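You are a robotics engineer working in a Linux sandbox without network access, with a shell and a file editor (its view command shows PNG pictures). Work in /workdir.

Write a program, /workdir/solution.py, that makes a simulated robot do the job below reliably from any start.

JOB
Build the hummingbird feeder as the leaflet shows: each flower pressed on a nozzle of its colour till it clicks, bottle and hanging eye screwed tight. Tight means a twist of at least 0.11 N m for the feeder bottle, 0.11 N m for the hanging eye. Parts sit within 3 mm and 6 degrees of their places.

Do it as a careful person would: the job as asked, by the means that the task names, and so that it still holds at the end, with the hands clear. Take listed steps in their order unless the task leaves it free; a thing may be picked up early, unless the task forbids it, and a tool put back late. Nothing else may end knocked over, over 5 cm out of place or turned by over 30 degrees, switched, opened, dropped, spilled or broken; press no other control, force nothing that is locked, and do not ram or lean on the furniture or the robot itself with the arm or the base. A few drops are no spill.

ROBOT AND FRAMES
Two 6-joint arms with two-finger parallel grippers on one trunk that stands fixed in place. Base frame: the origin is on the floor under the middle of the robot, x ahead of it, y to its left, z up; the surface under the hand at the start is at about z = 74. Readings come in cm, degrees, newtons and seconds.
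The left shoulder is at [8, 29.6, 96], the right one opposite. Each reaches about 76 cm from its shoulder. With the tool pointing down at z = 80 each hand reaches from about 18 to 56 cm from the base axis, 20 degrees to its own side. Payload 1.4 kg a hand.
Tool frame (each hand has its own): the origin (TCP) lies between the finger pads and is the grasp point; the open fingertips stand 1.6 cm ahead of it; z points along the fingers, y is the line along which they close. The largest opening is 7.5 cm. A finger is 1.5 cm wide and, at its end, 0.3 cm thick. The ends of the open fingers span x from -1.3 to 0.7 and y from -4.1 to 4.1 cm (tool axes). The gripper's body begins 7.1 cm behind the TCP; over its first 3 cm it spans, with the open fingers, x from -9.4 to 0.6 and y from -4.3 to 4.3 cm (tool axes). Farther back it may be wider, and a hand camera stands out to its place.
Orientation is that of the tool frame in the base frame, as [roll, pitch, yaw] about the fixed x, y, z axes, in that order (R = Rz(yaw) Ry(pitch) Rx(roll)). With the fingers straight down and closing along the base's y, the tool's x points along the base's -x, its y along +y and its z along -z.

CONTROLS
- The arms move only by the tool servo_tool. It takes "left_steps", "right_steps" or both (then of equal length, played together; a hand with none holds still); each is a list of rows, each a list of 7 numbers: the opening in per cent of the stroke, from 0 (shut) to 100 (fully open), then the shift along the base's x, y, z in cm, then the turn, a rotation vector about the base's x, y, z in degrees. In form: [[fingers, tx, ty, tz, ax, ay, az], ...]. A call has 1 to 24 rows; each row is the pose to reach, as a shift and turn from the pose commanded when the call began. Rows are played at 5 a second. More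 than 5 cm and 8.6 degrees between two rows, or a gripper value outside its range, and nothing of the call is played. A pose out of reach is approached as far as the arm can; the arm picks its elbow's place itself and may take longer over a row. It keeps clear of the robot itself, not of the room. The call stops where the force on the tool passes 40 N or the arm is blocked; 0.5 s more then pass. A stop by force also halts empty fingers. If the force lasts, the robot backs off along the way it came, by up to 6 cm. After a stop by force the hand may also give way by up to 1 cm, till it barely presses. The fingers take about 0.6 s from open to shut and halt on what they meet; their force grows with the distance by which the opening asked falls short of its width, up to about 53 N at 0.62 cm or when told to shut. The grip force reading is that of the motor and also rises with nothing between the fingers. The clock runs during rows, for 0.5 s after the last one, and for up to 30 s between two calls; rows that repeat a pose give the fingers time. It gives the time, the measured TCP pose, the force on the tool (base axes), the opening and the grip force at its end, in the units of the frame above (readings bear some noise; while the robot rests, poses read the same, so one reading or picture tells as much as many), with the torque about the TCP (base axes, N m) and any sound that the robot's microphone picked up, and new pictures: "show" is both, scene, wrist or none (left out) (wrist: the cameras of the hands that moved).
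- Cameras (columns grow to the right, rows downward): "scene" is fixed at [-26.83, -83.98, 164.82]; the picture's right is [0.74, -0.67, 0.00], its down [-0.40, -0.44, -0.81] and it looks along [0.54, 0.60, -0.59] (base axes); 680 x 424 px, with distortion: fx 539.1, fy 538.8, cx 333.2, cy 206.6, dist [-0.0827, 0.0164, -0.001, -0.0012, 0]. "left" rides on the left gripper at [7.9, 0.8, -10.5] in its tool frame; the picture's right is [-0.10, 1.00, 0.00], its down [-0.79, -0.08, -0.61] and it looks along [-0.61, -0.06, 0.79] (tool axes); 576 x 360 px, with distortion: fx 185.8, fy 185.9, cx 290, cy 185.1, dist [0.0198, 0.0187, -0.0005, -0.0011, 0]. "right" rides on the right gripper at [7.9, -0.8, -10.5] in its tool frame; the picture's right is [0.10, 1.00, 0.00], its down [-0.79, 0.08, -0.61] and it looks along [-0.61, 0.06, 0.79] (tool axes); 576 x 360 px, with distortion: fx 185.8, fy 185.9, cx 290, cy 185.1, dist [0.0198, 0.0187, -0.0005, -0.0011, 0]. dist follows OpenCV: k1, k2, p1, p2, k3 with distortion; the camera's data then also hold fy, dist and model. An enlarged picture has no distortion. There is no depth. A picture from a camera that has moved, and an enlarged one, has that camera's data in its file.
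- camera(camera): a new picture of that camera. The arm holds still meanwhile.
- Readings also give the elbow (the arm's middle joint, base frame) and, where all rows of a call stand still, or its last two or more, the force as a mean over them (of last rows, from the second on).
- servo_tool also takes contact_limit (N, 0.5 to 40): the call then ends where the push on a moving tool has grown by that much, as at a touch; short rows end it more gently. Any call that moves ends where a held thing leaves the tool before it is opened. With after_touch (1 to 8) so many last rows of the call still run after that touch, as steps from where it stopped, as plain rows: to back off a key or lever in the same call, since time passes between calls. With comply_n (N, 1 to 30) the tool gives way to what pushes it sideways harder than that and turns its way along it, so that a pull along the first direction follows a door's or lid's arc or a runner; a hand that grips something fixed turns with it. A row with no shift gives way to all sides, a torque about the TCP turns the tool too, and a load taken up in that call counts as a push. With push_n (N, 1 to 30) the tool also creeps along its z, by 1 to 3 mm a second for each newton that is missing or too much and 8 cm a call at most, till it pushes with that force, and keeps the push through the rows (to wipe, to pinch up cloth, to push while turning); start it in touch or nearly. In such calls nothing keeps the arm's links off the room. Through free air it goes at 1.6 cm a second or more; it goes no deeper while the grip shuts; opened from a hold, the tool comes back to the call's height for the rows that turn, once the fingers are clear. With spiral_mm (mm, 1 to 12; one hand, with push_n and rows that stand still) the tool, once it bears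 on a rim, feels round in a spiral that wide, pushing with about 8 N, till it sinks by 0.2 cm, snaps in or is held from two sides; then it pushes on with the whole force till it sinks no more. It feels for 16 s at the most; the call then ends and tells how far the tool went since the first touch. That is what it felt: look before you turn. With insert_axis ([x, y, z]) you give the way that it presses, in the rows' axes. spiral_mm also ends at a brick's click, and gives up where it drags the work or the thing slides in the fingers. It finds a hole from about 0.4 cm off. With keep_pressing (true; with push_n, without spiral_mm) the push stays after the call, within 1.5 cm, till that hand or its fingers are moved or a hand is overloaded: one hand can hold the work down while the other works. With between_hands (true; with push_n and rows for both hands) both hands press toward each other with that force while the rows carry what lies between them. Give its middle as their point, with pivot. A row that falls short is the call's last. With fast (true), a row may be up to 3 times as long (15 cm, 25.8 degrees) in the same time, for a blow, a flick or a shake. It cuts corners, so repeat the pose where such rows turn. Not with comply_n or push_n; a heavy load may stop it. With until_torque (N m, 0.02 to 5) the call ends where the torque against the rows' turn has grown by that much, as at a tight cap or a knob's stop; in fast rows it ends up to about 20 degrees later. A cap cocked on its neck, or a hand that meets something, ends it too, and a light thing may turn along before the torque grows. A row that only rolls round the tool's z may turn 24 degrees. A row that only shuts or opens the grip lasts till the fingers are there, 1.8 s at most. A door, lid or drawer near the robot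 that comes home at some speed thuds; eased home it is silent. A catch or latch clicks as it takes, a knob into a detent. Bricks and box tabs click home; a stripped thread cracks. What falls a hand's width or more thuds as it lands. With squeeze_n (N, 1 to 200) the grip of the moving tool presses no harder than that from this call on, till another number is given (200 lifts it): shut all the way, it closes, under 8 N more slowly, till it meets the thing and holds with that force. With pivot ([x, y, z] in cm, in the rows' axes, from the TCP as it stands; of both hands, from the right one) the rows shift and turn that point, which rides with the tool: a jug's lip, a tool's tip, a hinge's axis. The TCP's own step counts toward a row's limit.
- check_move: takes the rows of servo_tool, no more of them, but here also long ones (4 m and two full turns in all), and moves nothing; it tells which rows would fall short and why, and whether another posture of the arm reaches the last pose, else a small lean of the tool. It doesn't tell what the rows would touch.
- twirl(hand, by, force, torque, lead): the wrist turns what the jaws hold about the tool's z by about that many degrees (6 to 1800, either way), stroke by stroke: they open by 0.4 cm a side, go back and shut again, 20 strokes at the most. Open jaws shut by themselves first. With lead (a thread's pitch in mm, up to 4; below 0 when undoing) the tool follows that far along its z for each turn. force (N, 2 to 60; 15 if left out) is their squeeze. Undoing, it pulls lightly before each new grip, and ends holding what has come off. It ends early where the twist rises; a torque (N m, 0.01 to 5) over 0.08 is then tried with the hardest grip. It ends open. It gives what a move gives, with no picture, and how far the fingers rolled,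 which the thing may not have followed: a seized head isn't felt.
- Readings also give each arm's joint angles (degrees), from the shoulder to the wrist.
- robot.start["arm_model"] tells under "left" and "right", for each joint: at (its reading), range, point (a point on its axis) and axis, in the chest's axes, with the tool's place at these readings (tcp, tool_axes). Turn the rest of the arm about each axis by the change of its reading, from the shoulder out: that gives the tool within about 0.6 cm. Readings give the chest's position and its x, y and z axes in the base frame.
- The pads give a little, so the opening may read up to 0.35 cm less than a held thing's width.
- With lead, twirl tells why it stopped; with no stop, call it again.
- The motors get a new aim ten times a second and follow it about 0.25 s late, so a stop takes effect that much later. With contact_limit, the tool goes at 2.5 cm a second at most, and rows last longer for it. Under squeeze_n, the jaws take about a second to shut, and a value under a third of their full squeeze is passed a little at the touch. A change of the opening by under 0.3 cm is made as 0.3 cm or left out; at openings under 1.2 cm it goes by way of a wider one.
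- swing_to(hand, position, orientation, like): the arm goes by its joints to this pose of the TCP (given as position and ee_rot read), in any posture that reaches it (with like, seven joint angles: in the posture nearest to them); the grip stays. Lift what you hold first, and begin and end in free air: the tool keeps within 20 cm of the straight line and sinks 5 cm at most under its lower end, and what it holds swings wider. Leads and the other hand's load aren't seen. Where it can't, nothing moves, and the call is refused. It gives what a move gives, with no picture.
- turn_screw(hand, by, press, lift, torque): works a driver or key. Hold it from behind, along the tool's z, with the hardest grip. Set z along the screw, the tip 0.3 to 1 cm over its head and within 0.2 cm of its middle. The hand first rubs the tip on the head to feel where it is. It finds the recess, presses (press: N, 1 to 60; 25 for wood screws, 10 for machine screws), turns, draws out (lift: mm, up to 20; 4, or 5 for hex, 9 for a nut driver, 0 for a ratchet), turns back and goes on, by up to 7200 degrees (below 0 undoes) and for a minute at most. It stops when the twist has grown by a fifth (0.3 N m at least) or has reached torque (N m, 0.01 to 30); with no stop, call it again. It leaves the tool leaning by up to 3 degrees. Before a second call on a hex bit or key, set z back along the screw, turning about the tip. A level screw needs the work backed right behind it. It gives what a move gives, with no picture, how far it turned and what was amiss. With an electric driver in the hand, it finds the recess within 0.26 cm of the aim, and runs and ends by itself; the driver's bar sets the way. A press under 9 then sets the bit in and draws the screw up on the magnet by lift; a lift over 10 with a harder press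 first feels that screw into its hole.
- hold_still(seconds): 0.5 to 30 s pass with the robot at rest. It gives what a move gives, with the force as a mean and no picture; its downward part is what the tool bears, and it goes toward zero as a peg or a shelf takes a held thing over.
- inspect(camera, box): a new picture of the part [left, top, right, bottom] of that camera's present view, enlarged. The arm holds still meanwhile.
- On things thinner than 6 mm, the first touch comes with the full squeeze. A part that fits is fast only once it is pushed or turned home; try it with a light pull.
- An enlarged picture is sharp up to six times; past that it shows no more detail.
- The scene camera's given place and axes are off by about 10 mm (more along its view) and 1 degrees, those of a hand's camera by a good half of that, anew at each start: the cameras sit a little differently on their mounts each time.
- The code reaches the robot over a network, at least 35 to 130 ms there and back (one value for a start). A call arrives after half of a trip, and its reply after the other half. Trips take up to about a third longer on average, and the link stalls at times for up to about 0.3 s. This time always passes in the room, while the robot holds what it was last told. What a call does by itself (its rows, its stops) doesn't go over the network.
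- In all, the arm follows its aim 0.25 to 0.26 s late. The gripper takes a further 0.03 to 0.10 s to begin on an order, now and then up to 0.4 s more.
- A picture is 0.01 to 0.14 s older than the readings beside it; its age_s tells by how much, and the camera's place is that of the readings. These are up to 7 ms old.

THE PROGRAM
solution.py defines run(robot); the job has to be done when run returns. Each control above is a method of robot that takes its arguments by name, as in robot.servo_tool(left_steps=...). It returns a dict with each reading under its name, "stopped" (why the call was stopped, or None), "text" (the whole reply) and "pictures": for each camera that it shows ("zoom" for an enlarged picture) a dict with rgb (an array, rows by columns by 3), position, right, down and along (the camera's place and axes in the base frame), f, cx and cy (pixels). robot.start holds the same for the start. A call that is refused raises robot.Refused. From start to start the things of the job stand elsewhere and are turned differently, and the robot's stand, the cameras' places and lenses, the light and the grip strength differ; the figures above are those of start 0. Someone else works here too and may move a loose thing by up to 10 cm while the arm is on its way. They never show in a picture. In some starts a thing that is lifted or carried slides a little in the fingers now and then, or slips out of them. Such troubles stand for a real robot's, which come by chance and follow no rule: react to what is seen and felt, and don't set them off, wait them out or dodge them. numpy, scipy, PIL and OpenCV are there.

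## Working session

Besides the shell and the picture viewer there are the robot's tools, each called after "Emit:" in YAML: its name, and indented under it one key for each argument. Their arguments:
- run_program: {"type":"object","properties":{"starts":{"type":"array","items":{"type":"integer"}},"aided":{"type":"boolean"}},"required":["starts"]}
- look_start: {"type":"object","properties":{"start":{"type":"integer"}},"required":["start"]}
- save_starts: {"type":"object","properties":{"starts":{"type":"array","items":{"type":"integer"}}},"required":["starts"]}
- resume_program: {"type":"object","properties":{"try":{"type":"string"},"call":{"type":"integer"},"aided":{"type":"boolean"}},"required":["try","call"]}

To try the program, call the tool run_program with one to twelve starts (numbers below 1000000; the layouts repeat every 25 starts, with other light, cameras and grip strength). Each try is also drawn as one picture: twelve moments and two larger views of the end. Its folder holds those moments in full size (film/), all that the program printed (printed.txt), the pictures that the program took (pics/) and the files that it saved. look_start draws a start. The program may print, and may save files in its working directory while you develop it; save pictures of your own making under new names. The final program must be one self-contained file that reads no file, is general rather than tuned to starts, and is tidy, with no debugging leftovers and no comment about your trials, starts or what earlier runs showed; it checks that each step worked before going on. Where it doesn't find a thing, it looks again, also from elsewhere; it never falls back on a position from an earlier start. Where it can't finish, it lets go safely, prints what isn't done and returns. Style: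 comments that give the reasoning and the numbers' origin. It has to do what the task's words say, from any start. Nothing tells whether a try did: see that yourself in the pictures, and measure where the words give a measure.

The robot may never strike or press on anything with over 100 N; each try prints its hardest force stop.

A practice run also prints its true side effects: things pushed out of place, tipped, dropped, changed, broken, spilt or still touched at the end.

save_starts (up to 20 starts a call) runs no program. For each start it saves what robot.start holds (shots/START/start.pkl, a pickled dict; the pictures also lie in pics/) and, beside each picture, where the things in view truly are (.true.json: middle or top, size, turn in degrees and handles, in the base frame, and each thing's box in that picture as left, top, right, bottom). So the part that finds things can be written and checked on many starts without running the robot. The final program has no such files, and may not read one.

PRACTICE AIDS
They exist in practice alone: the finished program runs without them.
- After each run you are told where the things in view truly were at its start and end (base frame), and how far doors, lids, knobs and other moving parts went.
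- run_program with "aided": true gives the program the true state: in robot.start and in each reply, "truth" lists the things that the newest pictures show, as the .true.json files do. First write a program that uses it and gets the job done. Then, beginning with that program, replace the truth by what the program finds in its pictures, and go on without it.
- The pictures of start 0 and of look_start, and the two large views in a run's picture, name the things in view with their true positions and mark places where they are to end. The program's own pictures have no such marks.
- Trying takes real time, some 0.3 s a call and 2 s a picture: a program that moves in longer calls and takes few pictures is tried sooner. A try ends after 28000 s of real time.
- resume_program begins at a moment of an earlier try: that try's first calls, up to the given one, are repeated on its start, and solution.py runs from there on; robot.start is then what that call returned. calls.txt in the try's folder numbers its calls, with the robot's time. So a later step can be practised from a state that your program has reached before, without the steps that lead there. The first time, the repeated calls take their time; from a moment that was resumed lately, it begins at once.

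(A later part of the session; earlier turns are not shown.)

```bash
cd /workdir; cat src/80_assembly.py
```

```text
# ------------------------------------------------------ building the feeder

# For each part on the feeder: the height of its seat on its host, how far above that it is clear
# of the host, and how far above it the post, nozzle or stem meets its hole. All from the shapes.
SEATS = {COVER: (2.62, 2.85, 2.8), YELLOW_FLOWER: (.4, .9, .86), WHITE_FLOWER: (.4, .9, .86), BOTTLE: (4.4, 1.1, 1.02),
         HOOD: (10.35, 6.3, 4.4), CUP: (13.75, 2.9, 2.8), EYE: (15.8, .85, .8)}
# Where the tries aim, along and across the scene camera's line of sight; its errors are mostly along it.
PECKS = [(0, 0), (0, 0), (-.17, 0), (.17, 0), (0, -.17), (0, .17), (-.32, 0), (.32, 0)]
# The turn that takes each thread from its start to its stop.
THREADS = {BOTTLE: 900, EYE: 1090}
STROKE_ROLL = 106
# The twist in N m that counts as tight: the 0.11 asked for, and twice the error of its reading.
TIGHT = 0.15
# The least score of a sighting right on a part's seat, where little else can be.
SEATED_SCORE = 1.25
# Pressing and turning move the feeder by a cm or two. If it is further off its site, someone has moved it.
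DRIFT = 3
TRIES = 14


class Assembly(Handling):

    def __init__(self, robot):
        super().__init__(robot)
        self.turned = {BOTTLE: 0, EYE: 0}
        self.running = {BOTTLE: [], EYE: []}
        self.mounting = None

    def choose_site(self):
        """The place for the feeder that has the fewest things in its way."""
        def cost(spot):
            crowd = sum((1000 if thing is self.dish else 20) + SITE_RADIUS - gap
                        for thing, gap in self.gaps_round(spot).items() if gap < SITE_RADIUS)
            return crowd + abs(self.right.distance(spot) - 33) + 0.5 * self.left.distance(spot)

        # Nearer than this, the command for a hard push on the near nozzles would lie in the platform.
        spots = grid(np.arange(30.5, 36), np.arange(-14, 0), [TABLE_Z])
        spots = spots[(np.abs(self.right.distance(spots) - 32.5) < 2.5) & (self.left.distance(spots) < 46.5)]
        self.site = min(spots, key=cost)

    def gaps_round(self, spot):
        return {t: length((apply(t.pose(), t.part.skin) - spot)[:, :2]).min() for t in self.things
                if t.found and t.parent is None and t is not self.basin}

    def way_to_site(self):
        return (self.site - self.basin.place) * [1, 1, 0]

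    def place_basin(self):
        if self.site is None:
            self.choose_site()
        for _ in range(10):
            thing, gap = min(self.gaps_round(self.site).items(), key=lambda item: item[1])
            if gap < SITE_RADIUS - 1 and thing is not self.dish:
                self.fetch(thing)
        if length(self.way_to_site()) > 1.5:
            goal = Goal(None, spun(pose(self.site)))
            self.set_down(self.take(self.basin, goal), goal)
            self.jostle(0.3)
        if length(self.way_to_site()) > 1.5:
            raise Trouble('the basin is not where it was to go')

    def goal_for(self, thing, host, slants, places=((0, 0, 0),)):
        """The goal of a part's seats on its host; a screwed part is brought to the start of its thread."""
        z, clear, catch = SEATS[thing.part]
        start = catch if thing.part in THREADS else 0
        seats = [seat for place in places for seat in spun(pose([*place[:2], z + start]), 10)]
        return Goal(host, seats, clear - start, slants)

    def see_feeder(self, arm):
        """Measure the feeder and the held part together, from the hand and from the scene camera."""
        feeder, held = self.family(self.basin), [arm.held] if arm.held else []
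        points = np.vstack([apply(t.pose(), t.part.skin) for t in feeder + held])
        views = self.picture(arm.camera), self.picture(self.scene, points)
        for _ in range(2):
            seen = [thing for view in views for thing in self.measure_all(view, feeder + held)]
            if set(seen) & set(feeder):
                return seen
            self.jostle(1.5)
        self.basin.lose()
        raise Trouble('the feeder is not where it was')

    def jostle(self, shift):
        """Allow for the feeder having slid on the table, and the cover on the basin."""
        self.basin.unsettle(on_table(shift, 0))
        if self.cover.parent is self.basin:
            self.cover.unsettle([.04, .04, 0, 0, 0, 8 * shift])

    def offset(self, arm, goal, seat):
        """Where the held part is from its seat: how far beside the seat's axis, and how far up it."""
        height = (arm.held.place - goal.pose(seat)[:3, 3]) @ goal.host.pose()[:3, 2]
        return arm.held.place - goal.pose(seat, height)[:3, 3] + height * UP

    def align(self, arm, goal, seat, aim):
        """Hold the part right over its seat, with its hole just clear of the post, nozzle or stem."""
        _, clear, catch = SEATS[arm.held.part]
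        near = goal.clear - (clear - catch) + 0.65
        for k in range(8):
            self.see_feeder(arm)
            offset = self.offset(arm, goal, seat) - aim
            miss = length(offset[:2])
            if miss > 3:
                raise Trouble('the feeder stands otherwise than it did')
            if k and miss < max(0.1, 0.04 * k) and offset[2] < near + 1:
                return
            # The hood's skirt comes down round the stem only when it is roughly in place.
            arm.settle(shifted(self.holding(arm, goal, seat, near if miss < 1 else goal.clear + 0.6), aim), -UP, 0.08)
            arm.refuge = self.holding(arm, goal, seat, goal.clear + 1.6)[:3, 3]
            self.see_held(arm, 0.2)
        raise Trouble(f'the {arm.held.name} does not come to rest over its seat')

    def mount(self, thing, goal, lower, sure):
        """Aim a part at its post, nozzle or stem and `lower` it until that says that it is on; returns the arm.

        Its height is then known to within `sure`. A part that may be fast on the feeder is let go
        there whatever goes wrong, or the hand would carry the feeder off.
        """
        arm = self.take(thing, goal)
        arm.home, self.mounting = False, (thing, goal)
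        seat = self.carry(arm, goal)
        try:
            for peck in PECKS:
                aim = rz(heading(self.site - self.scene.place)) @ [*peck, 0]
                self.see_held(arm)
                self.align(arm, goal, seat, aim)
                self.jostle(0.1)
                arm.home = lower(arm, goal, seat, aim)
                if arm.home:
                    return arm
                arm.slide(self.holding(arm, goal, seat, goal.clear + 1))
                self.jostle(0.2)
            raise Trouble(f'the {thing.name} does not find its hole')
        finally:
            if arm.home:
                turn = rz(heading((inverse(goal.host.pose()) @ thing.pose())[:3, 0]))
                self.let_go(arm, thing, goal.host, pose(seat[:3, 3], turn), [.06, .06, sure, 1, 1, 3])
                self.jostle(0.3)
                arm.withdraw()

    def height_of(self, arm, thing):
        """How far a part on the feeder is seen above its seat."""
        for _ in range(2):
            seen = [thing in self.see_feeder(arm)] + [self.look(camera, thing) for camera in (arm.camera, self.scene)]
            if any(seen):
                return thing.local()[2, 3] - SEATS[thing.part][0]
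            thing.unsettle([.2, .2, .8, 4, 4, 15])
        thing.lose()
        raise Trouble(f'the {thing.name} is not on the feeder')

    def slip_on(self, arm, goal, seat, aim):
        catch = SEATS[arm.held.part][2]
        arm.descend(shifted(self.holding(arm, goal, seat, catch - 1), aim), 0.3)
        if self.offset(arm, goal, seat)[2] > catch - 0.5:
            return False
        # From here the post or stem leads it.
        arm.descend(shifted(arm.pose(), (-0.2 - self.offset(arm, goal, seat)[2]) * UP), 0.5)
        return self.offset(arm, goal, seat)[2] < 0.6

    def stack(self, thing, host):
        """Lower the cover over the post, or the hood or the cup over the stem."""
        arm = max(self.arms, key=lambda arm: arm.place[0])
        if thing.parent is not host:
            arm = self.mount(thing, self.goal_for(thing, host, (-22, 55)), self.slip_on, 0.25)
        if abs(self.height_of(arm, thing)) > 0.35:
            raise Trouble(f'the {thing.name} is not down on its seat')

    def free_nozzles(self, part):
        taken = [flower.local()[:2, 3] for flower in self.flowers if flower.parent is self.cover]
        places = [nozzle_place(k) for k in range(part is WHITE_FLOWER, 6, 2)]
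        return [place for place in places if all(length(place[:2] - other) > 2 for other in taken)]

    def tell_nozzles(self):
        """A flower is pressed on for good, so look from more places if the nozzles' colours are not yet seen."""
        for arm, lookout in itertools.product(self.arms[::-1], LOOKOUTS):
            if not self.nozzles_told and self.look_out(arm, lookout):
                self.see_feeder(arm)
        if not self.nozzles_told:
            self.cover.lose()
            raise Trouble('no nozzles are seen on the basin')

    def straighten(self, arm, goal, seat):
        """A flower that has turned in the fingers jams on its nozzle, so turn the hand till it is upright again."""
        arm.relax()
        self.jostle(0.3)
        self.see_held(arm, 2.5)
        self.see_feeder(arm)
        if not self.choose_seat(arm, arm.held, arm.held.local(), arm.gap, Goal(goal.host, [seat])):
            raise Trouble(f'the {arm.held.name} has turned too far in the fingers')
        arm.slide(self.holding(arm, goal, seat, self.offset(arm, goal, seat)[2]), 0.3, LIGHT_PUSH, eased=True)

    def press_on(self, arm, goal, seat, aim):
        """Push the flower down its nozzle, harder and harder until it clicks; nothing else shows that it is fast."""
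        arm.slide(shifted(self.holding(arm, goal, seat, 0.2), aim), 0.3, push=5)
        for push in (11, 17, 23, 29):
            if arm.home or self.offset(arm, goal, seat)[2] > 0.6:
                break
            arm.slide(arm.pose(), 0.5, push)
            if not arm.home:
                self.straighten(arm, goal, seat)
        return arm.home

    def fit_flower(self, part, count):
        """Press flowers of one colour on their nozzles until `count` of them are on."""
        loose = [flower for flower in self.flowers if flower.part is part and flower.parent is None]
        if 3 - len(loose) >= count:
            return
        if length(self.way_to_site()) > DRIFT:
            self.place_basin()
        if self.cover.parent is not self.basin:
            self.stack(self.cover, self.basin)
        self.tell_nozzles()
        flower = min(loose, key=lambda flower: min(arm.distance(flower.place) for arm in self.arms))
        # Held at more of a slant, it would turn in the fingers when pressed.
        goal = self.goal_for(flower, self.cover, (-12, 22), self.free_nozzles(part))
        self.see_feeder(self.mount(flower, goal, self.press_on, 0.03))

    def arc(self, arm, axis, until, step):
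        """Joint readings that turn the upright tool about an upright axis as far as the roll `until`."""
        T, path = arm.pose(), []
        T = pose(axis) @ pose(R=turn_onto(T[:3, 2], -UP)) @ pose(-axis) @ T
        for k in range(40):
            q = arm.joints(pose(axis, rz(step * k)) @ pose(-axis) @ T)
            if k and (q[5] - until) * step > 0:
                break
            path.append(q)
        return path

    def regrip(self, arm, thing):
        """Take a part that sits on its thread from above, with the wrist turned far back."""
        def best_grasp():
            options = [(arm.joints(grasp.T)[5], grasp) for grasp in grasps(thing, [0])]
            return max((option for option in options if option[0] < STROKE_ROLL + 3), key=lambda option: option[0])

        def in_hand(grasp):
            return length(arm.place - grasp.T[:3, 3]) < 1.2 and angle_between(arm.pose()[:3, 2], -UP) < 8

        roll, grasp = best_grasp()
        if in_hand(grasp):
            arm.grip(2 * thing.part.radius + 2.2)
            arm.follow(self.arc(arm, apply(thing.pose(), grasp.point), roll, 18), fast=True)
            if not self.measure_all(self.picture(arm.camera), self.family(thing)):
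                self.see_feeder(arm)
            grasp = best_grasp()[1]
        if in_hand(grasp):
            arm.settle(shifted(grasp.T, 0.3 * UP), -UP, 0.15)
        else:
            if arm.refuge is not None:
                arm.withdraw()
            self.take_turn(arm)
            arm.opening = min(FULL_GAP, 2 * thing.part.radius + 1.8)
            self.hover(arm, grasp)
        self.close_on(arm, grasp)

    def shove(self, arm):
        """Slide a feeder that has been moved back to its site, by the part held on its thread; true if so."""
        start, stand = arm.pose(), self.basin.pose()
        for shift in (self.way_to_site(), 0.6 * self.way_to_site()):
            if length(shift) > DRIFT and leeway(arm.joints(shifted(start, shift), 1, 0)) > -3:
                arm.slide(shifted(start, shift), 0.6, LIGHT_PUSH, eased=True)
                self.basin.put(None, shifted(stand, (arm.place - start[:3, 3]) * [1, 1, 0]), on_table(0.5, 0))
                return True
        return False

    def wind(self, arm, thing, push):
        """Turn the held part clockwise as far as the wrist goes; returns the twists read."""
        path, twists = self.arc(arm, apply(thing.pose(), GRIPS[thing.part][0][0] * UP), -STROKE_ROLL, -7), []
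        arm.follow(path[:1], 1, push)
        for first in range(1, len(path), 6):
            arm.follow(path[first:first + 6], 3, push)
            twists.append(arm.twist)
        self.turned[thing.part] += 7 * (len(path) - 1)
        return twists

    def stroke(self, arm, thing, host, push):
        """Grip a part anew, wind it on and let go of it on its thread, whatever happens; returns the twists read."""
        for shoved in (False, True):
            self.regrip(arm, thing)
            try:
                if shoved or not self.shove(arm):
                    return self.wind(arm, thing, push)
            finally:
                z, _, catch = SEATS[thing.part]
                z += catch * max(0, 1 - self.turned[thing.part] / THREADS[thing.part])
                turn = rz(heading((inverse(host.pose()) @ thing.pose())[:3, 0]))
                self.let_go(arm, thing, host, pose(z * UP, turn), [.03, .03, .15, .3, .3, 4])
                self.jostle(0.35)

    def touch_on(self, arm, goal, seat, aim):
        """Set the part on its thread's start and move it a little: if the thread has taken, the feeder comes along.

        The start of a thread holds a pull of about 3 N, enough for the basin but not for the whole
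        feeder. So the bottle is lifted, and the eye is moved sideways, where a loose one slides on the stem.
        """
        arm.home, T = True, shifted(self.holding(arm, goal, seat, 0), aim)
        for push in (0, LIGHT_PUSH):
            arm.slide(T, 0.25, push, eased=True)
        T, stand, level = arm.pose(), self.basin.pose(), self.offset(arm, goal, seat)[2]
        if arm.held is self.eye:
            aside = unit(T[:3, 1] * [1, 1, 0])
            arm.slide(shifted(T, np.copysign(1.3, aside @ self.way_to_site()) * aside), 0.3, LIGHT_PUSH, eased=True)
        else:
            arm.slide(shifted(T, 1.2 * UP), 0.4, 0, eased=True)
        self.basin.unsettle([.4, .4, .5 * (arm.held is self.bottle), 1, 1, 0])
        try:
            self.see_feeder(arm)
            arm.home = length(self.offset(arm, goal, seat) - level * UP) < 0.4
        finally:
            self.basin.put(None, shifted(stand, (self.basin.place - stand[:3, 3]) * [1, 1, 0]), on_table(0.3, 0))
            if arm.home:
                arm.descend(self.holding(arm, goal, seat, level - 0.1), 0.4)
        if arm.home:
            self.shove(arm)
        return arm.home

    def tighten(self, arm, thing, host):
        """Turn a part stroke by stroke; returns the twist that it took in the last one.

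        The feeder is held by its friction on the table alone, so it turns along once the thread is
        tight, at a twist that grows with the push: about 0.01 N m for each N. Nothing can strip.
        """
        part, twist = thing.part, 0.0
        while self.turned[part] < THREADS[part] - 60:
            early = self.turned[part] < THREADS[part] - 400
            self.running[part] += self.stroke(arm, thing, host, 10) * early
        for push in (18, 22, 26, 30):
            if twist < TIGHT:
                # What the joints' own friction adds to the reading is known from the easy turns.
                twist = np.median(self.stroke(arm, thing, host, push)) - np.median(self.running[part])
        return twist

    def screw(self, thing, host):
        """Screw the bottle on the post, or the eye on the stem."""
        arm, part = self.right, thing.part
        if thing.parent is not host:
            # The bottle is stood up first; the lying eye can only be brought from the side.
            goal = self.goal_for(thing, host, (-12, 12) if part is BOTTLE else (-88, 88))
            self.turned[part], self.running[part] = 0, []
            self.height_of(self.mount(thing, goal, self.touch_on, 0.1), thing)
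        # From now on the feeder's turn on the table is not known, and no longer matters.
        for rider in self.flowers + [self.cover]:
            rider.tracked = False
        twist = self.tighten(arm, thing, host)
        arm.grip(2 * part.radius + 2.2)
        arm.refuge = arm.place + GRIPS[part][0][3] * UP
        arm.withdraw()
        thing.unsettle([0, 0, .4, 0, 0, 0])
        height = self.height_of(arm, thing)
        if twist < TIGHT or height > 0.35:
            raise Trouble(f'the {thing.name} takes {twist:.2f} N m and is {height:.1f} cm above its seat')
        print(f'The {thing.name} is tight, at {twist:.2f} N m.')

    def free_hands(self):
        """Take the hands back from whatever they touch, and put down what they hold."""
        for arm in self.arms:
            if arm.held is not None:
                with contextlib.suppress(Trouble):  # the fingers meet if the thing is gone
                    arm.grip(0)
            if arm.refuge is not None:
                arm.relax()
                if arm.held is None:
                    arm.grip(max(arm.opening, arm.gap + 1.2, 3))
                arm.withdraw()
        for arm in self.arms:
            if arm.held is not None:
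                self.update(self.picture(arm.camera))
                self.sweep(self.scene)
                self.put_away(arm)

    def put_away(self, arm):
        """Put the held thing on the table: in a steady rest if the grip allows one, else with the least fall."""
        thing, leaning = arm.held, []
        for hand in (pose(R=hand_axes(0, tilt)) for tilt in TILTS):
            T = hand @ thing.local()
            lowest = min(apply(T, thing.part.skin)[:, 2].min(), apply(hand, finger_points(FULL_GAP))[:, 2].min() - 0.4)
            leaning.append(pose((TABLE_Z + T[2, 3] - lowest) * UP, rz(-heading(T[:3, 2])) @ T[:3, :3]))
        for rest in steady_rests(thing.part) + sorted(leaning, key=lambda rest: apply(rest, thing.about)[2]):
            goal = self.berths(thing, rest)
            if self.choose_seat(arm, thing, thing.local(), arm.gap, goal):
                return self.set_down(arm, goal, rest)
        raise Trouble(f'no place is found for the {thing.name}')

    def look_on_seat(self, camera, thing, goal):
        """A part that has left the hand may have dropped over its post or stem."""
        T = goal.pose(goal.seats[0])
        view = self.picture(camera, apply(T, thing.part.skin))
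        score, U, _ = sighting(view, thing.part, pose(T[2, 3] * UP), apply(T, thing.about), self.bodies(camera))
        if score > SEATED_SCORE and length(np.subtract(*view.pixels([U[:3, 3], T[:3, 3]]))) < view.scale(T[:3, 3]):
            turn = rz(heading((inverse(goal.host.pose()) @ U)[:3, 0]))
            thing.put(goal.host, pose(goal.seats[0][:3, 3], turn), [.06, .06, .4, 1, 1, 10])

    def recover(self):
        """After a failure: hands back and empty, and every part found again."""
        self.nozzles_told = False
        self.free_hands()
        for camera in [arm.camera for arm in self.arms if arm.place[0] > 22] + [self.scene]:
            if camera is not self.scene:
                self.update(self.picture(camera))
            if self.mounting and self.mounting[0] in self.missing() and self.mounting[0] not in self.flowers:
                self.look_on_seat(camera, *self.mounting)
        self.sweep(self.scene)
        self.hunt()

    def steps(self):
        """The leaflet's steps, in its order."""
        return [('finding the parts', self.survey),
                ('basin', self.place_basin),
                ('cover', self.stack, self.cover, self.basin),
                *[(f'{part.name} {count}', self.fit_flower, part, count)
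                  for part in (YELLOW_FLOWER, WHITE_FLOWER) for count in (1, 2, 3)],
                ('bottle', self.screw, self.bottle, self.basin),
                ('hood', self.stack, self.hood, self.bottle),
                ('ant cup', self.stack, self.cup, self.bottle),
                ('hanging eye', self.screw, self.eye, self.bottle)]

    def attempt(self, name, step, *arguments):
        """Do a step, trying again after each failure; false if it cannot be done."""
        vain_hunts = 0
        for tries in range(TRIES):
            self.whim = 4.0 * tries
            try:
                if tries:
                    self.recover()
                step(*arguments)
                return True
            except (Trouble, self.robot.Refused, np.linalg.LinAlgError) as trouble:
                print(f'{name}: {trouble}')
                vain_hunts += isinstance(trouble, Gone)
            if vain_hunts == 2:
                break
        return False

    def clear_hands(self):
        for tries in range(3):
            self.whim = 10.0 * tries
            try:
                self.free_hands()
                for arm in sorted(self.arms, key=lambda arm: -arm.place[0]):
                    self.park(arm)
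                return
            except Trouble as trouble:
                print(f'clearing the hands: {trouble}')


def run(robot):
    job = Assembly(robot)
    steps = job.steps()
    while steps and job.attempt(*steps[0]):
        steps.pop(0)
    job.clear_hands()
    print('Not done: ' + ', '.join(step[0] for step in steps) if steps else 'The feeder is built.')
```

```bash
cd /workdir; cat dev/harness.py | head -150; cat dev/f1.py dev/t1.py dev/mk dev/final; cat dev/u1.py; cat dev/off2.py
```

```text
# ================= development harness (never part of the final program) =================
import pickle, time, os, traceback, sys
np.set_printoptions(precision=2, suppress=True, linewidth=200)
PARTS={'basin':BASIN,'cover':COVER,'hood':HOOD,'bottle':BOTTLE,'cup':CUP,'eye':EYE,'dish':DISH}
def true_part(t):
    n=t['name'].split()[-1]
    if n=='flower': return WHITE_FLOWER if 'white' in t['name'] else YELLOW_FLOWER
    return PARTS.get(n)
def true_pose(t):
    n=t['name'].split()[-1]
    R=rz(t['yaw']-(90 if n=='eye' else 18 if n=='flower' else 0))@ry(t['tilt'])
    return pose(np.array(t['centre'])-R@[0,0,t['size'][2]/2],R)
class Tap:
    def __init__(s,robot,n=0): s.r,s.start,s.n,s.truth,s.clock,s.last=robot,robot.start,n,robot.start.get('truth'),0,robot.start
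    def __getattr__(s,name):
        if name.startswith('__') or name=='r': raise AttributeError(name)
        if name=='Refused': return s.r.Refused
        f=getattr(s.r,name)
        def call(**kw):
            t=time.time(); r=f(**kw); s.n+=1; assert s.n<1700,'too many calls'; STAT[name]=STAT.get(name,np.zeros(2))+[1,time.time()-t]
            if r.get('truth'): s.truth=r['truth']
            s.clock=r.get('clock',s.clock); s.last=r if 'left_force' in r or 'right_force' in r else s.last
            extra={k:v for k,v in r.items() if not k.startswith(('left_','right_','chest','clock','pictures','text','truth','stopped','taken')) and 'stops so far' not in k and 'stops so far' not in str(v) and 'times; it' not in k and 'joints allow' not in k}
            if name in('twirl','hold_still'):
                h=kw.get('hand','right'); print(f'   [{s.n}]',{k:v for k,v in kw.items() if 'steps' not in k},'z',r[h+'_position'][2],'F',r[h+'_force'],'T',r[h+'_torque'],'gap',r[h+'_finger_gap'],r[h+'_finger_force'])
            if r.get('stopped') or extra: print(f'   [{s.n}] {name}',r.get('stopped'),extra)
            return r
        return call
    def __getstate__(s): return dict(n=s.n)
STAT={}; LAGS=[]; SHOTS=[]; VERBOSE=[True]; TRACE=[True]
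def overlay(view,fits,label):
    k=2 if view.focal[0]<300 else 1
    im=cv2.resize(view.raw[...,::-1],None,fx=k,fy=k,interpolation=cv2.INTER_CUBIC)
    for U,ok in fits:
        for u,o in zip(U,ok): cv2.circle(im,(int(((u[0]+.5)*k-.5)*16),int(((u[1]+.5)*k-.5)*16)),14,(0,255,0) if o else (255,0,255),-1,cv2.LINE_AA,4)
    cv2.putText(im,label,(4,16),0,.55,(0,255,255),1); return im
def install(tap):
    os.makedirs('ov',exist_ok=True)
    v0=View.__init__; f0=Fit.__init__
    def vinit(s,picture,camera):
        v0(s,picture,camera); s.raw=picture['rgb']; s.picture=picture; s.n=tap.n; s.marks=[]
    def finit(s,view,solids,about,expected,doubt,others,seen=None):
        t=time.time(); f0(s,view,solids,about,expected,doubt,others,seen); STAT['fit']=STAT.get('fit',np.zeros(2))+[1,time.time()-t]
        name=next((p.name for p in (*PARTS.values(),YELLOW_FLOWER,WHITE_FLOWER) if p.solids is solids),'fingers')
        if s.count and seen is None and view.camera.name and sys._getframe(1).f_code.co_name=='match': SHOTS.append(dict(n=view.n,cam=view.camera.name,C=view.T.copy(),name=name,expected=expected,doubt=doubt,T=s.T,quality=s.quality,count=s.count,about=about,others=[(next((p.name for p in (*PARTS.values(),YELLOW_FLOWER,WHITE_FLOWER) if p.solids is b),None) or [(type(k).__name__,k.colour,getattr(k,'corners',None),getattr(k,'profile',None),getattr(k,'T',None)) for k in b],T) for b,T in others]))
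        quiet=sys._getframe(1).f_code.co_name=='fit_near'
        if s.count and not quiet:
            o=s.outline()
            if len(o):
                U=view.pixels(apply(s.T,o.local)); E,w=o.edges(U,2.); view.marks.append((U,(length(E-U)<s.tolerance*1.3)&(w>.3)))
                cv2.imwrite(f'ov/{view.n:04d}.jpg',overlay(view,view.marks,f'{view.n} {view.camera.name}'))
        if VERBOSE[0] and not quiet: print(f'      fit[{view.n}] {view.camera.name} {name} n{s.count} q{s.quality:.2f} s{s.surprise:.1f} d{s.change} sd{np.sqrt(np.diag(doubt))[:3]} -> {np.sqrt(np.diag(s.covariance))[:3] if s.count else 0}')
    s0=Arm.send
    def send(s,poses,ways=0,**o):
        s0(s,poses,ways,**o); r=tap.last; LAGS.append((tap.n,s.side,s.q,s.command,s.aim,ways,s.slack.copy(),sys._getframe(1).f_locals.get('push','x'),sys._getframe(2).f_code.co_name))
        if TRACE[0]:
            h=s.side; d=change_between(poses[-1],forward(h,s.q))
            print(f'   [{tap.n}] {h[0]} n{len(poses)} at{s.place} off{d[:3]} F{r[h+"_force"]} T{r[h+"_torque"]} g{s.gap}',o or '',r.get('heard') or '')
    Arm.send=send
    r0=Bench.route
    def route(s,arm,T,w):
        t=time.time(); way=r0(s,arm,T,w); STAT['route']=STAT.get('route',np.zeros(2))+[1,time.time()-t]
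        if way is None or len(way)>1: print('   route',w,round(time.time()-t,1),way and (len(way),[forward(arm.side,q)[:3,3].astype(int).tolist() for q in way[::5]]))
        return way
    Bench.route=route
    View.__init__=vinit; Fit.__init__=finit
def seed(job,tap,noise=.7):
    """start from the truth, blurred"""
    rng=np.random.default_rng(0); free=[t for t in job.things if not t.known]
    for t in tap.truth:
        part=true_part(t)
        if part is None:
            continue
        if any(k.part is part and k.known and length(k.middle-t['centre'])<3.5 for k in job.things): continue
        th=next((k for k in free if k.part is part),None)
        if th: free.remove(th); th.put(None,shifted(true_pose(t),np.r_[rng.normal(size=2)*noise,0]),on_table(1.,6) if part is not EYE else [1,1,.05,2,2,6])
def compare(job,tap):
    for t in tap.truth:
        part=true_part(t); c=[k for k in job.things if k.part is part and k.known]
        if c:
            k=min(c,key=lambda k:length(k.middle-t['centre'])); print('   ',k.name,'true',t['centre'],t['yaw'],t['tilt'],'err',k.middle-apply(true_pose(t),k.about),'axis',round(angle_between(k.pose()[:3,2],true_pose(t)[:3,2]),1))
def show_truth(tap,*names):
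    print('   truth:','; '.join(f"{t['name']} {t['centre']} y{t['yaw']} t{t['tilt']}" for t in tap.truth or [] if any(n in t['name'] for n in names)))
def snap(job,tap,label,camera=None,points=None):
    v=job.picture(camera or job.scene,points); cv2.imwrite(f'ov/{v.n:04d}.jpg',overlay(v,[],f'{v.n} {label}')); return v
def freeze(job):
    for v in job.lenses.values(): v.rgb=v.tints=v.raw=None
    for a in job.arms: a.reply={k:v for k,v in a.reply.items() if k!='pictures'}
def state_of(job):
    def ref(o): return None if o is None else ('arm',o.side) if isinstance(o,Arm) else ('thing',job.things.index(o))
    def plain(o): return {k:v for k,v in vars(o).items() if k in('q','opening','slack','bias','way','command','aim','gap','T','own','rests')}
    return dict(x=job.beliefs.x,P=job.beliefs.P,scene=job.scene.T,extra={k:v for k,v in vars(job).items() if isinstance(v,(int,float,bool,str,np.ndarray))},
        arms=[(plain(a),a.camera.T,ref(a.held)) for a in job.arms],things=[(plain(t),ref(t.parent),{k:v for k,v in vars(t).items() if isinstance(v,(int,float,bool))}) for t in job.things])
def restore(job,S):
    def deref(r): return None if r is None else getattr(job,r[1]) if r[0]=='arm' else job.things[r[1]]
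    job.beliefs.x,job.beliefs.P,job.scene.T=S['x'],S['P'],S['scene']
    if len(S['things'])==12: job.dish.own=job.beliefs.add(np.zeros(6))
    pass; vars(job).update(S['extra'])
    for a,(d,T,h) in zip(job.arms,S['arms']): vars(a).update(d); a.aim=d.get('aim',a.q); a.camera.T=T; a.held=deref(h)
    for t,(d,p,e) in zip(job.things,S['things']): vars(t).update(d); vars(t).update(e); t.parent=deref(p); t.T=np.eye(4) if t.T is None else t.T
def checkpoint(job,tap,name):
    S=state_of(job); S['n']=tap.n; S['pictures']=job.first_pictures
    pickle.dump(S,open(f'cp_{name}.pkl','wb')); print(f'CHECKPOINT {name} call {tap.n} clock {tap.clock}')
def begin(robot,cls,resume=None):
    tap=Tap(robot); install(tap)
    if resume:
        S=pickle.load(open(resume,'rb')); tap.start=dict(robot.start); tap.start['pictures']=S['pictures']; tap.n=S['n']
        for side in SIDE:
            for k,v in (('_torque',[0,0,0]),('_ee_rot',[180,0,180]),('_position',[30,20*SIDE[side],96]),('_finger_gap',7.5)): tap.start.setdefault(side+k,v)
    job=cls(tap); job.first_pictures=tap.start['pictures']
    if resume: restore(job,S)
    return job,tap
def run(robot):
    import sys
    t=time.time(); out=sys.stdout; sys.stdout=open('log.txt','w',buffering=1); err=''
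    try: experiment(robot)
    except Exception: err=traceback.format_exc()[-900:]; print(err)
    print('stat',{k:v.round().tolist() for k,v in STAT.items()},'real',round(time.time()-t))
    pickle.dump([k for k in SHOTS if k['count']],open('shots.pkl','wb'))
    pickle.dump(LAGS,open('lags.pkl','wb'))
    sys.stdout=out; print(err or ''.join(open('log.txt').readlines()[-2:]))
def experiment(robot): whole(robot)
def experiment(robot):
    """survey, then only bring the eye into a hand-ready place"""
    tap=Tap(robot); install(tap); instrument(); job=Assembly(tap)
    job.attempt('survey',job.survey); compare(job,tap); job.choose_site(); save_job(job,tap,'finding the parts',12)
    def near():
        for _ in range(8):
            snap(job,tap,'eye',job.scene,apply(job.eye.pose(),grid([-9,9],[-9,9],[-9,9]))); show_truth(tap,'eye')
            if min(a.distance(job.eye.middle) for a in job.arms)<42: return
            job.fetch(job.eye)
        raise Trouble('far')
    print('result',job.attempt('eye',near)); job.clear_hands(); print('END calls',tap.n)
#!/bin/bash
cd /workdir; cat src/*.py dev/harness.py dev/h2.py dev/$1 > solution.py; python3 -m pyflakes solution.py 2>/dev/null | grep -v "redefinition" ; python3 -c "import ast;ast.parse(open('solution.py').read())"
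#!/bin/bash
cd /workdir; cat src/*.py > solution.py; python3 -c "import ast;ast.parse(open('solution.py').read())"; wc -l solution.py
exec(open('/workdir/dev/off2.py').read())
import time
run='055_start15'
p0={k:(lambda d,f:dict(d,rgb=np.array(Image.open(f).convert('RGB'))))(json.load(open(f'/workdir/runs/{run}/pics/000_{k}.json')),f'/workdir/runs/{run}/pics/000_{k}.png') for k in('scene','left','right')}
lags=pickle.load(open(f'/workdir/runs/{run}/lags.pkl','rb'))
for n,gap in((11,7.5),(13,2.5),(17,7.5),(19,2.5)):
    p=pic(run,n); q=[k for k in lags if k[0]<=n and k[1]=='right'][-1][2]
    T=forward('right',q); B=Beliefs(); hand=Node(B,None,T,np.zeros(6))
    cam=Camera(B,'right',hand,inverse(T)@picture_pose(p),.5,.6); v=View(p,cam)
    for k in(1,1.5,2):
        eff,doubt=B.doubt(hand,cam,hand.about); doubt=doubt*k*k+np.diag([0.02] * 3 + [0.1] * 3) ** 2; t=time.time()
        f=Fit(v,finger_solids(gap),hand.about,T,doubt,[([PALM],T)])
        print(n,k,round(f.quality,2),round(f.surprise*k,1),f.change[:3]@T[:3,:3],f.change[3:]@T[:3,:3],round(time.time()-t,2))
import json,glob,pickle
exec(open('/workdir/solution.py').read())
from PIL import Image
def pic(run,n):
    calls=[int(l.split()[0]) for l in open(f'/workdir/runs/{run}/calls.txt') if l.split()[-1] in('inspect','camera')]
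    fs=[f for f in sorted(glob.glob(f'/workdir/runs/{run}/pics/*.png'),key=lambda f:int(f.split('/')[-1].split('_')[0])) if '/000_' not in f]
    f=fs[calls.index(n)-len(calls)]; d=json.load(open(f[:-4]+'.json')); d['rgb']=np.array(Image.open(f).convert('RGB')); return d
def state(run,cp,n):
    job,_=load_job(f'/workdir/runs/{run}/cp_{cp}.pkl',None)
    lags=pickle.load(open(f'/workdir/runs/{run}/lags.pkl','rb')); shots=pickle.load(open(f'/workdir/runs/{run}/shots.pkl','rb'))
    for a in job.arms:
        l=[k for k in lags if k[0]<=n and k[1]==a.side]
        if l: a.q=l[-1][2]
    return job,[s for s in shots if s['n']==n]
```

```bash
cd /workdir; cat src/30_vision.py | sed -n 95,211p; sed -n 100,180p src/10_geometry.py
```

```text
        keep = (length(step) > 0.085) & (colour != UNKNOWN).all(0) & in_sight
        self.local, self.normals, step = local[keep], normals[keep], step[keep]
        depth = np.minimum(depth[:, keep], 1e3)
        self.outward = np.where(np.abs(depth[1] - depth[0]) > 0.1, np.sign(depth[1] - depth[0]), 0)
        self.step = step / (step * step).sum(1, keepdims=True)
        # Sun and shadow can turn a step in brightness round, but not a step in colour.
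        self.fickle = length(step[:, :2]) < 0.1
        self.trust = np.where((colour[0] == colour[1]) | faint, 0.4, 1.0)[keep]

    def __len__(self):
        return len(self.local)

    def rises(self, steps, rows=slice(None)):
        """Steps of tint across the points, as shares of the steps expected there."""
        rise = np.einsum('nsk,nk->ns', steps, self.step[rows])
        return np.where(self.fickle[rows, None], np.maximum(rise, -0.5 * rise), rise)

    def scores(self, pixels, width, rows):
        """How well the steps fit for each of many placings (points x placings x 2)."""
        across = width * self.normals[rows, None]
        steps = sample(self.view.tints, pixels + across) - sample(self.view.tints, pixels - across)
        return np.average(np.tanh(self.rises(steps, rows) / 0.5), 0, self.trust[rows])

    def edges(self, pixels, reach):
        """The matching edge across each point, to a fraction of a pixel, and a weight for it."""
        s = np.arange(-reach - 1.5, reach + 1.6, 0.5)
        line = sample(self.view.tints, pixels[:, None] + s[:, None] * self.normals[:, None])
        rise = self.rises(line[:, 4:] - line[:, :-4])
        peak = (rise[:, 1:-1] >= rise[:, :-2]) & (rise[:, 1:-1] > rise[:, 2:])
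        rise, s = rise[:, 1:-1], s[3:-3]
        merit = np.where(peak, np.tanh(rise / 0.3) * (1 - 0.5 * (s / (reach + 0.5)) ** 2), 0)
        best = merit.argmax(1)
        weight = np.where(merit.max(1) > 0, np.clip((rise[np.arange(len(best)), best] - 0.05) / 0.12, 0, 1), 0)
        # Blur mixes the plain colours evenly, so the edge's exact place is taken from those.
        offset, s = s[best], np.arange(-2, 2.1, 0.5)
        for _ in range(2):
            line = sample(self.view.rgb, pixels[:, None] + (offset[:, None] + s)[..., None] * self.normals[:, None])
            rise = np.maximum(np.einsum('nsk,nk->ns', np.diff(line, axis=1), line[:, -1] - line[:, 0]), 0) ** 3 + 1e-9
            offset = offset + rise @ (s[1:] - 0.25) / rise.sum(1)
        return pixels + offset[:, None] * self.normals, weight


class Fit:
    """Where a body's outline best matches a picture, near the pose `expected`.

    `doubt` is the covariance of the change (see nudged) from that pose; `seen` is a pose that
    is already known to match roughly. The result is the change and its covariance, the share of
    the outline that lies on edges (`quality`) and how many standard deviations the change
    amounts to (`surprise`).
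    """

    def __init__(self, view, solids, about, expected, doubt, others, seen=None):
        self.view, self.solids, self.about, self.expected, self.others = view, solids, about, expected, others
        self.doubt, self.change, self.quality, self.count, self.surprise = doubt, np.zeros(6), 0.0, 0, 0.0
        # The shapes are true to about 0.25 mm.
        self.tolerance = max(0.8, 0.025 * view.scale(apply(expected, about)))
        if seen is not None:
            self.change = change_between(expected, seen, about)
        if seen is not None or self.scan():
            self.refine()

    @property
    def T(self):
        return nudged(self.expected, self.change, self.about)

    def outline(self, spacing=4):
        return Outline(self.view, self.solids, self.T, self.others, spacing)

    def misfit(self, outline, edges, change):
        pixels = self.view.pixels(apply(nudged(self.expected, change, self.about), outline.local))
        return ((pixels - edges) * outline.normals).sum(1)

    def scan(self):
        """Try changes on a grid within three standard deviations, finer each time."""
        outline = self.outline(5)
        if len(outline) < 10:
            return False
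        rows = np.linspace(0, len(outline) - 1, min(len(outline), 90)).astype(int)
        root = np.linalg.cholesky(self.doubt)
        effect = slopes(lambda c: self.misfit(outline, 0, c), np.zeros(6)) @ root
        _, strength, axes = np.linalg.svd(effect / np.sqrt(len(outline)), full_matrices=False)
        best, span = np.zeros(6), 3 * strength
        while span.max() > 1.5:
            pitch = 1.2
            while np.prod(2 * (span // pitch) + 1) > 3000:
                pitch *= 1.1
            trials = best + grid(*[np.arange(-n, n + 1) * pitch for n in span // pitch]) / (strength + 1e-9)
            changes = (trials @ axes) @ root.T
            turns = Rotation.from_rotvec(np.radians(changes[:, 3:])).as_matrix()
            arms = (outline.local[rows] - self.about) @ self.expected[:3, :3].T
            points = np.einsum('sij,nj->nsi', turns, arms) + changes[:, :3] + apply(self.expected, self.about)
            merit = outline.scores(self.view.pixels(points), max(1.5, 0.9 * pitch), rows) - 0.006 * (trials ** 2).sum(1)
            best, self.change = trials[merit.argmax()], changes[merit.argmax()]
            span = np.minimum(span, 1.2 * pitch)
        return True

    def refine(self):
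        """Robust least squares on the edges. A seventh unknown lets all edges lie a little
        outside or inside the true outline, as blur and glare make them."""
        prior = np.zeros((7, 7))
        prior[:6, :6], prior[6, 6] = np.linalg.inv(self.doubt), 1 / (0.4 * self.tolerance) ** 2
        x = np.r_[self.change, 0]
        for reach in np.array([3.5, 2.5, 2, 2]) + self.tolerance - 0.8:
            outline = self.outline()
            if len(outline) < 10:
                return
            edges, weight = outline.edges(self.view.pixels(apply(self.T, outline.local)), reach)
            J = np.c_[slopes(lambda c: self.misfit(outline, edges, c), x[:6]), outline.outward]
            for _ in range(3):
                misfit = self.misfit(outline, edges, x[:6]) + x[6] * outline.outward
                w = 0.5 * weight * outline.trust / (1 + (2 * misfit / reach) ** 2) ** 2 / self.tolerance ** 2
                H = J.T @ (J * w[:, None]) + prior
                x = x - np.linalg.solve(H, J.T @ (w * misfit) + prior @ x)
            self.change = x[:6]
        self.covariance, self.count = np.linalg.inv(H)[:6, :6], len(outline)
        self.quality = np.average((np.abs(misfit) < self.tolerance) & (weight > 0.3), weights=outline.trust)
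        self.surprise = np.sqrt(self.change @ prior[:6, :6] @ self.change)
    return np.stack(np.meshgrid(*axes, indexing='ij'), -1).reshape(-1, len(axes))


def circle(radius, z, count):
    t = np.arange(count) * 2 * np.pi / count
    return np.c_[radius * np.cos(t), radius * np.sin(t), np.full(count, z)]


def slopes(function, x, step=0.01):
    """The Jacobian of function at x, with the elements of x along the last axis."""
    here = function(x)
    return np.stack([(function(x + step * e) - here) / step for e in np.eye(len(x))], -1)


# -------------------------------------------------------------- kinematics
# Link lengths and joint ranges are those of robot.start["arm_model"]. The six joints are
# counted as yaw, shoulder, elbow, wrist pitch, wrist side and roll.

SIDE = {'left': 1, 'right': -1}
UPPER_ARM, FOREARM, WRIST_LINK = 26.4, np.array([24.5, 0, 6.0]), 7.4
WRIST_TO_TCP = np.array([4.4, 0, 16.63])
STRAIGHT_ELBOW = np.degrees(np.arctan2(FOREARM[2], FOREARM[0]))
# Near straight, the elbow gains almost no reach and has to move far for every millimetre.
JOINT_LOW = np.array([-110, -88, STRAIGHT_ELBOW + 14, -88, -88, -118])
JOINT_HIGH = np.array([110, 118, 175, 88, 88, 118])
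DOWN = np.diag([-1.0, 1.0, -1.0])


def arm_foot(side):
    """The point of the arm's yaw axis at the shoulder's height."""
    return np.array([6.0, 30.0 * SIDE[side], 96.0])


def skeleton(side, q):
    """The places of shoulder, elbow and both wrist joints, and the tool's pose."""
    R = rz(q[0])
    shoulder = arm_foot(side) + 2 * R[:, 0]
    elbow = shoulder + R @ ry(q[1]) @ UP * UPPER_ARM
    pitch = elbow + R @ ry(q[1] + q[2] - 90) @ FOREARM
    R = R @ ry(q[1] + q[2] + q[3] - 180)
    wrist = pitch - WRIST_LINK * R[:, 2]
    R = R @ rx(q[4]) @ rz(q[5]) @ DOWN
    return np.array([shoulder, elbow, pitch, wrist]), pose(wrist + R @ WRIST_TO_TCP, R)


def forward(side, q):
    return skeleton(side, q)[1]


def joints_for(side, T):
    """The joint angles for a tool pose; beyond its reach the arm comes out straight."""
    wrist = apply(T, -WRIST_TO_TCP) - arm_foot(side)
    yaw = heading(wrist)
    M = rz(-yaw) @ T[:3, :3] @ DOWN
    lean, roll = np.arctan2(M[0, 2], M[2, 2]), np.arctan2(M[1, 0], M[1, 1])
    out = np.hypot(wrist[0], wrist[1]) - 2 + WRIST_LINK * np.sin(lean)
    up = wrist[2] + WRIST_LINK * np.cos(lean)
    fore = length(FOREARM)
    bend = np.arccos(np.clip((out ** 2 + up ** 2 - UPPER_ARM ** 2 - fore ** 2) / (2 * UPPER_ARM * fore), -1, 1))
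    shoulder = np.arctan2(out, up) - np.arctan2(fore * np.sin(bend), UPPER_ARM + fore * np.cos(bend))
    shoulder, bend, lean, aside, roll = np.degrees([shoulder, bend, lean, np.arcsin(np.clip(-M[1, 2], -1, 1)), roll])
    elbow = bend + STRAIGHT_ELBOW
    return np.array([yaw, shoulder, elbow, lean + 180 - shoulder - elbow, aside, roll])


def highest(q):
    """The joints' upper ends; towards full stretch, the wrist's pitch comes to its end at a lower reading."""
    return JOINT_HIGH - [0, 0, 0, 0.25 * max(0, 70 - q[2]), 0, 0]


def leeway(q):
    """How far the joint nearest to an end of its range is from that end; the elbow counts half."""
    return (np.minimum(q - JOINT_LOW, highest(q) - q) * [1, 1, 0.5, 1, 1, 1]).min()


def hand_axes(azimuth, tilt=0):
    """Tool axes with the fingers closing level, tilted from straight down towards `azimuth`.

    The hand's camera is on the side opposite to `azimuth`, so a positive tilt lowers it.
    """
    return rz(azimuth) @ ry(-tilt) @ DOWN
```

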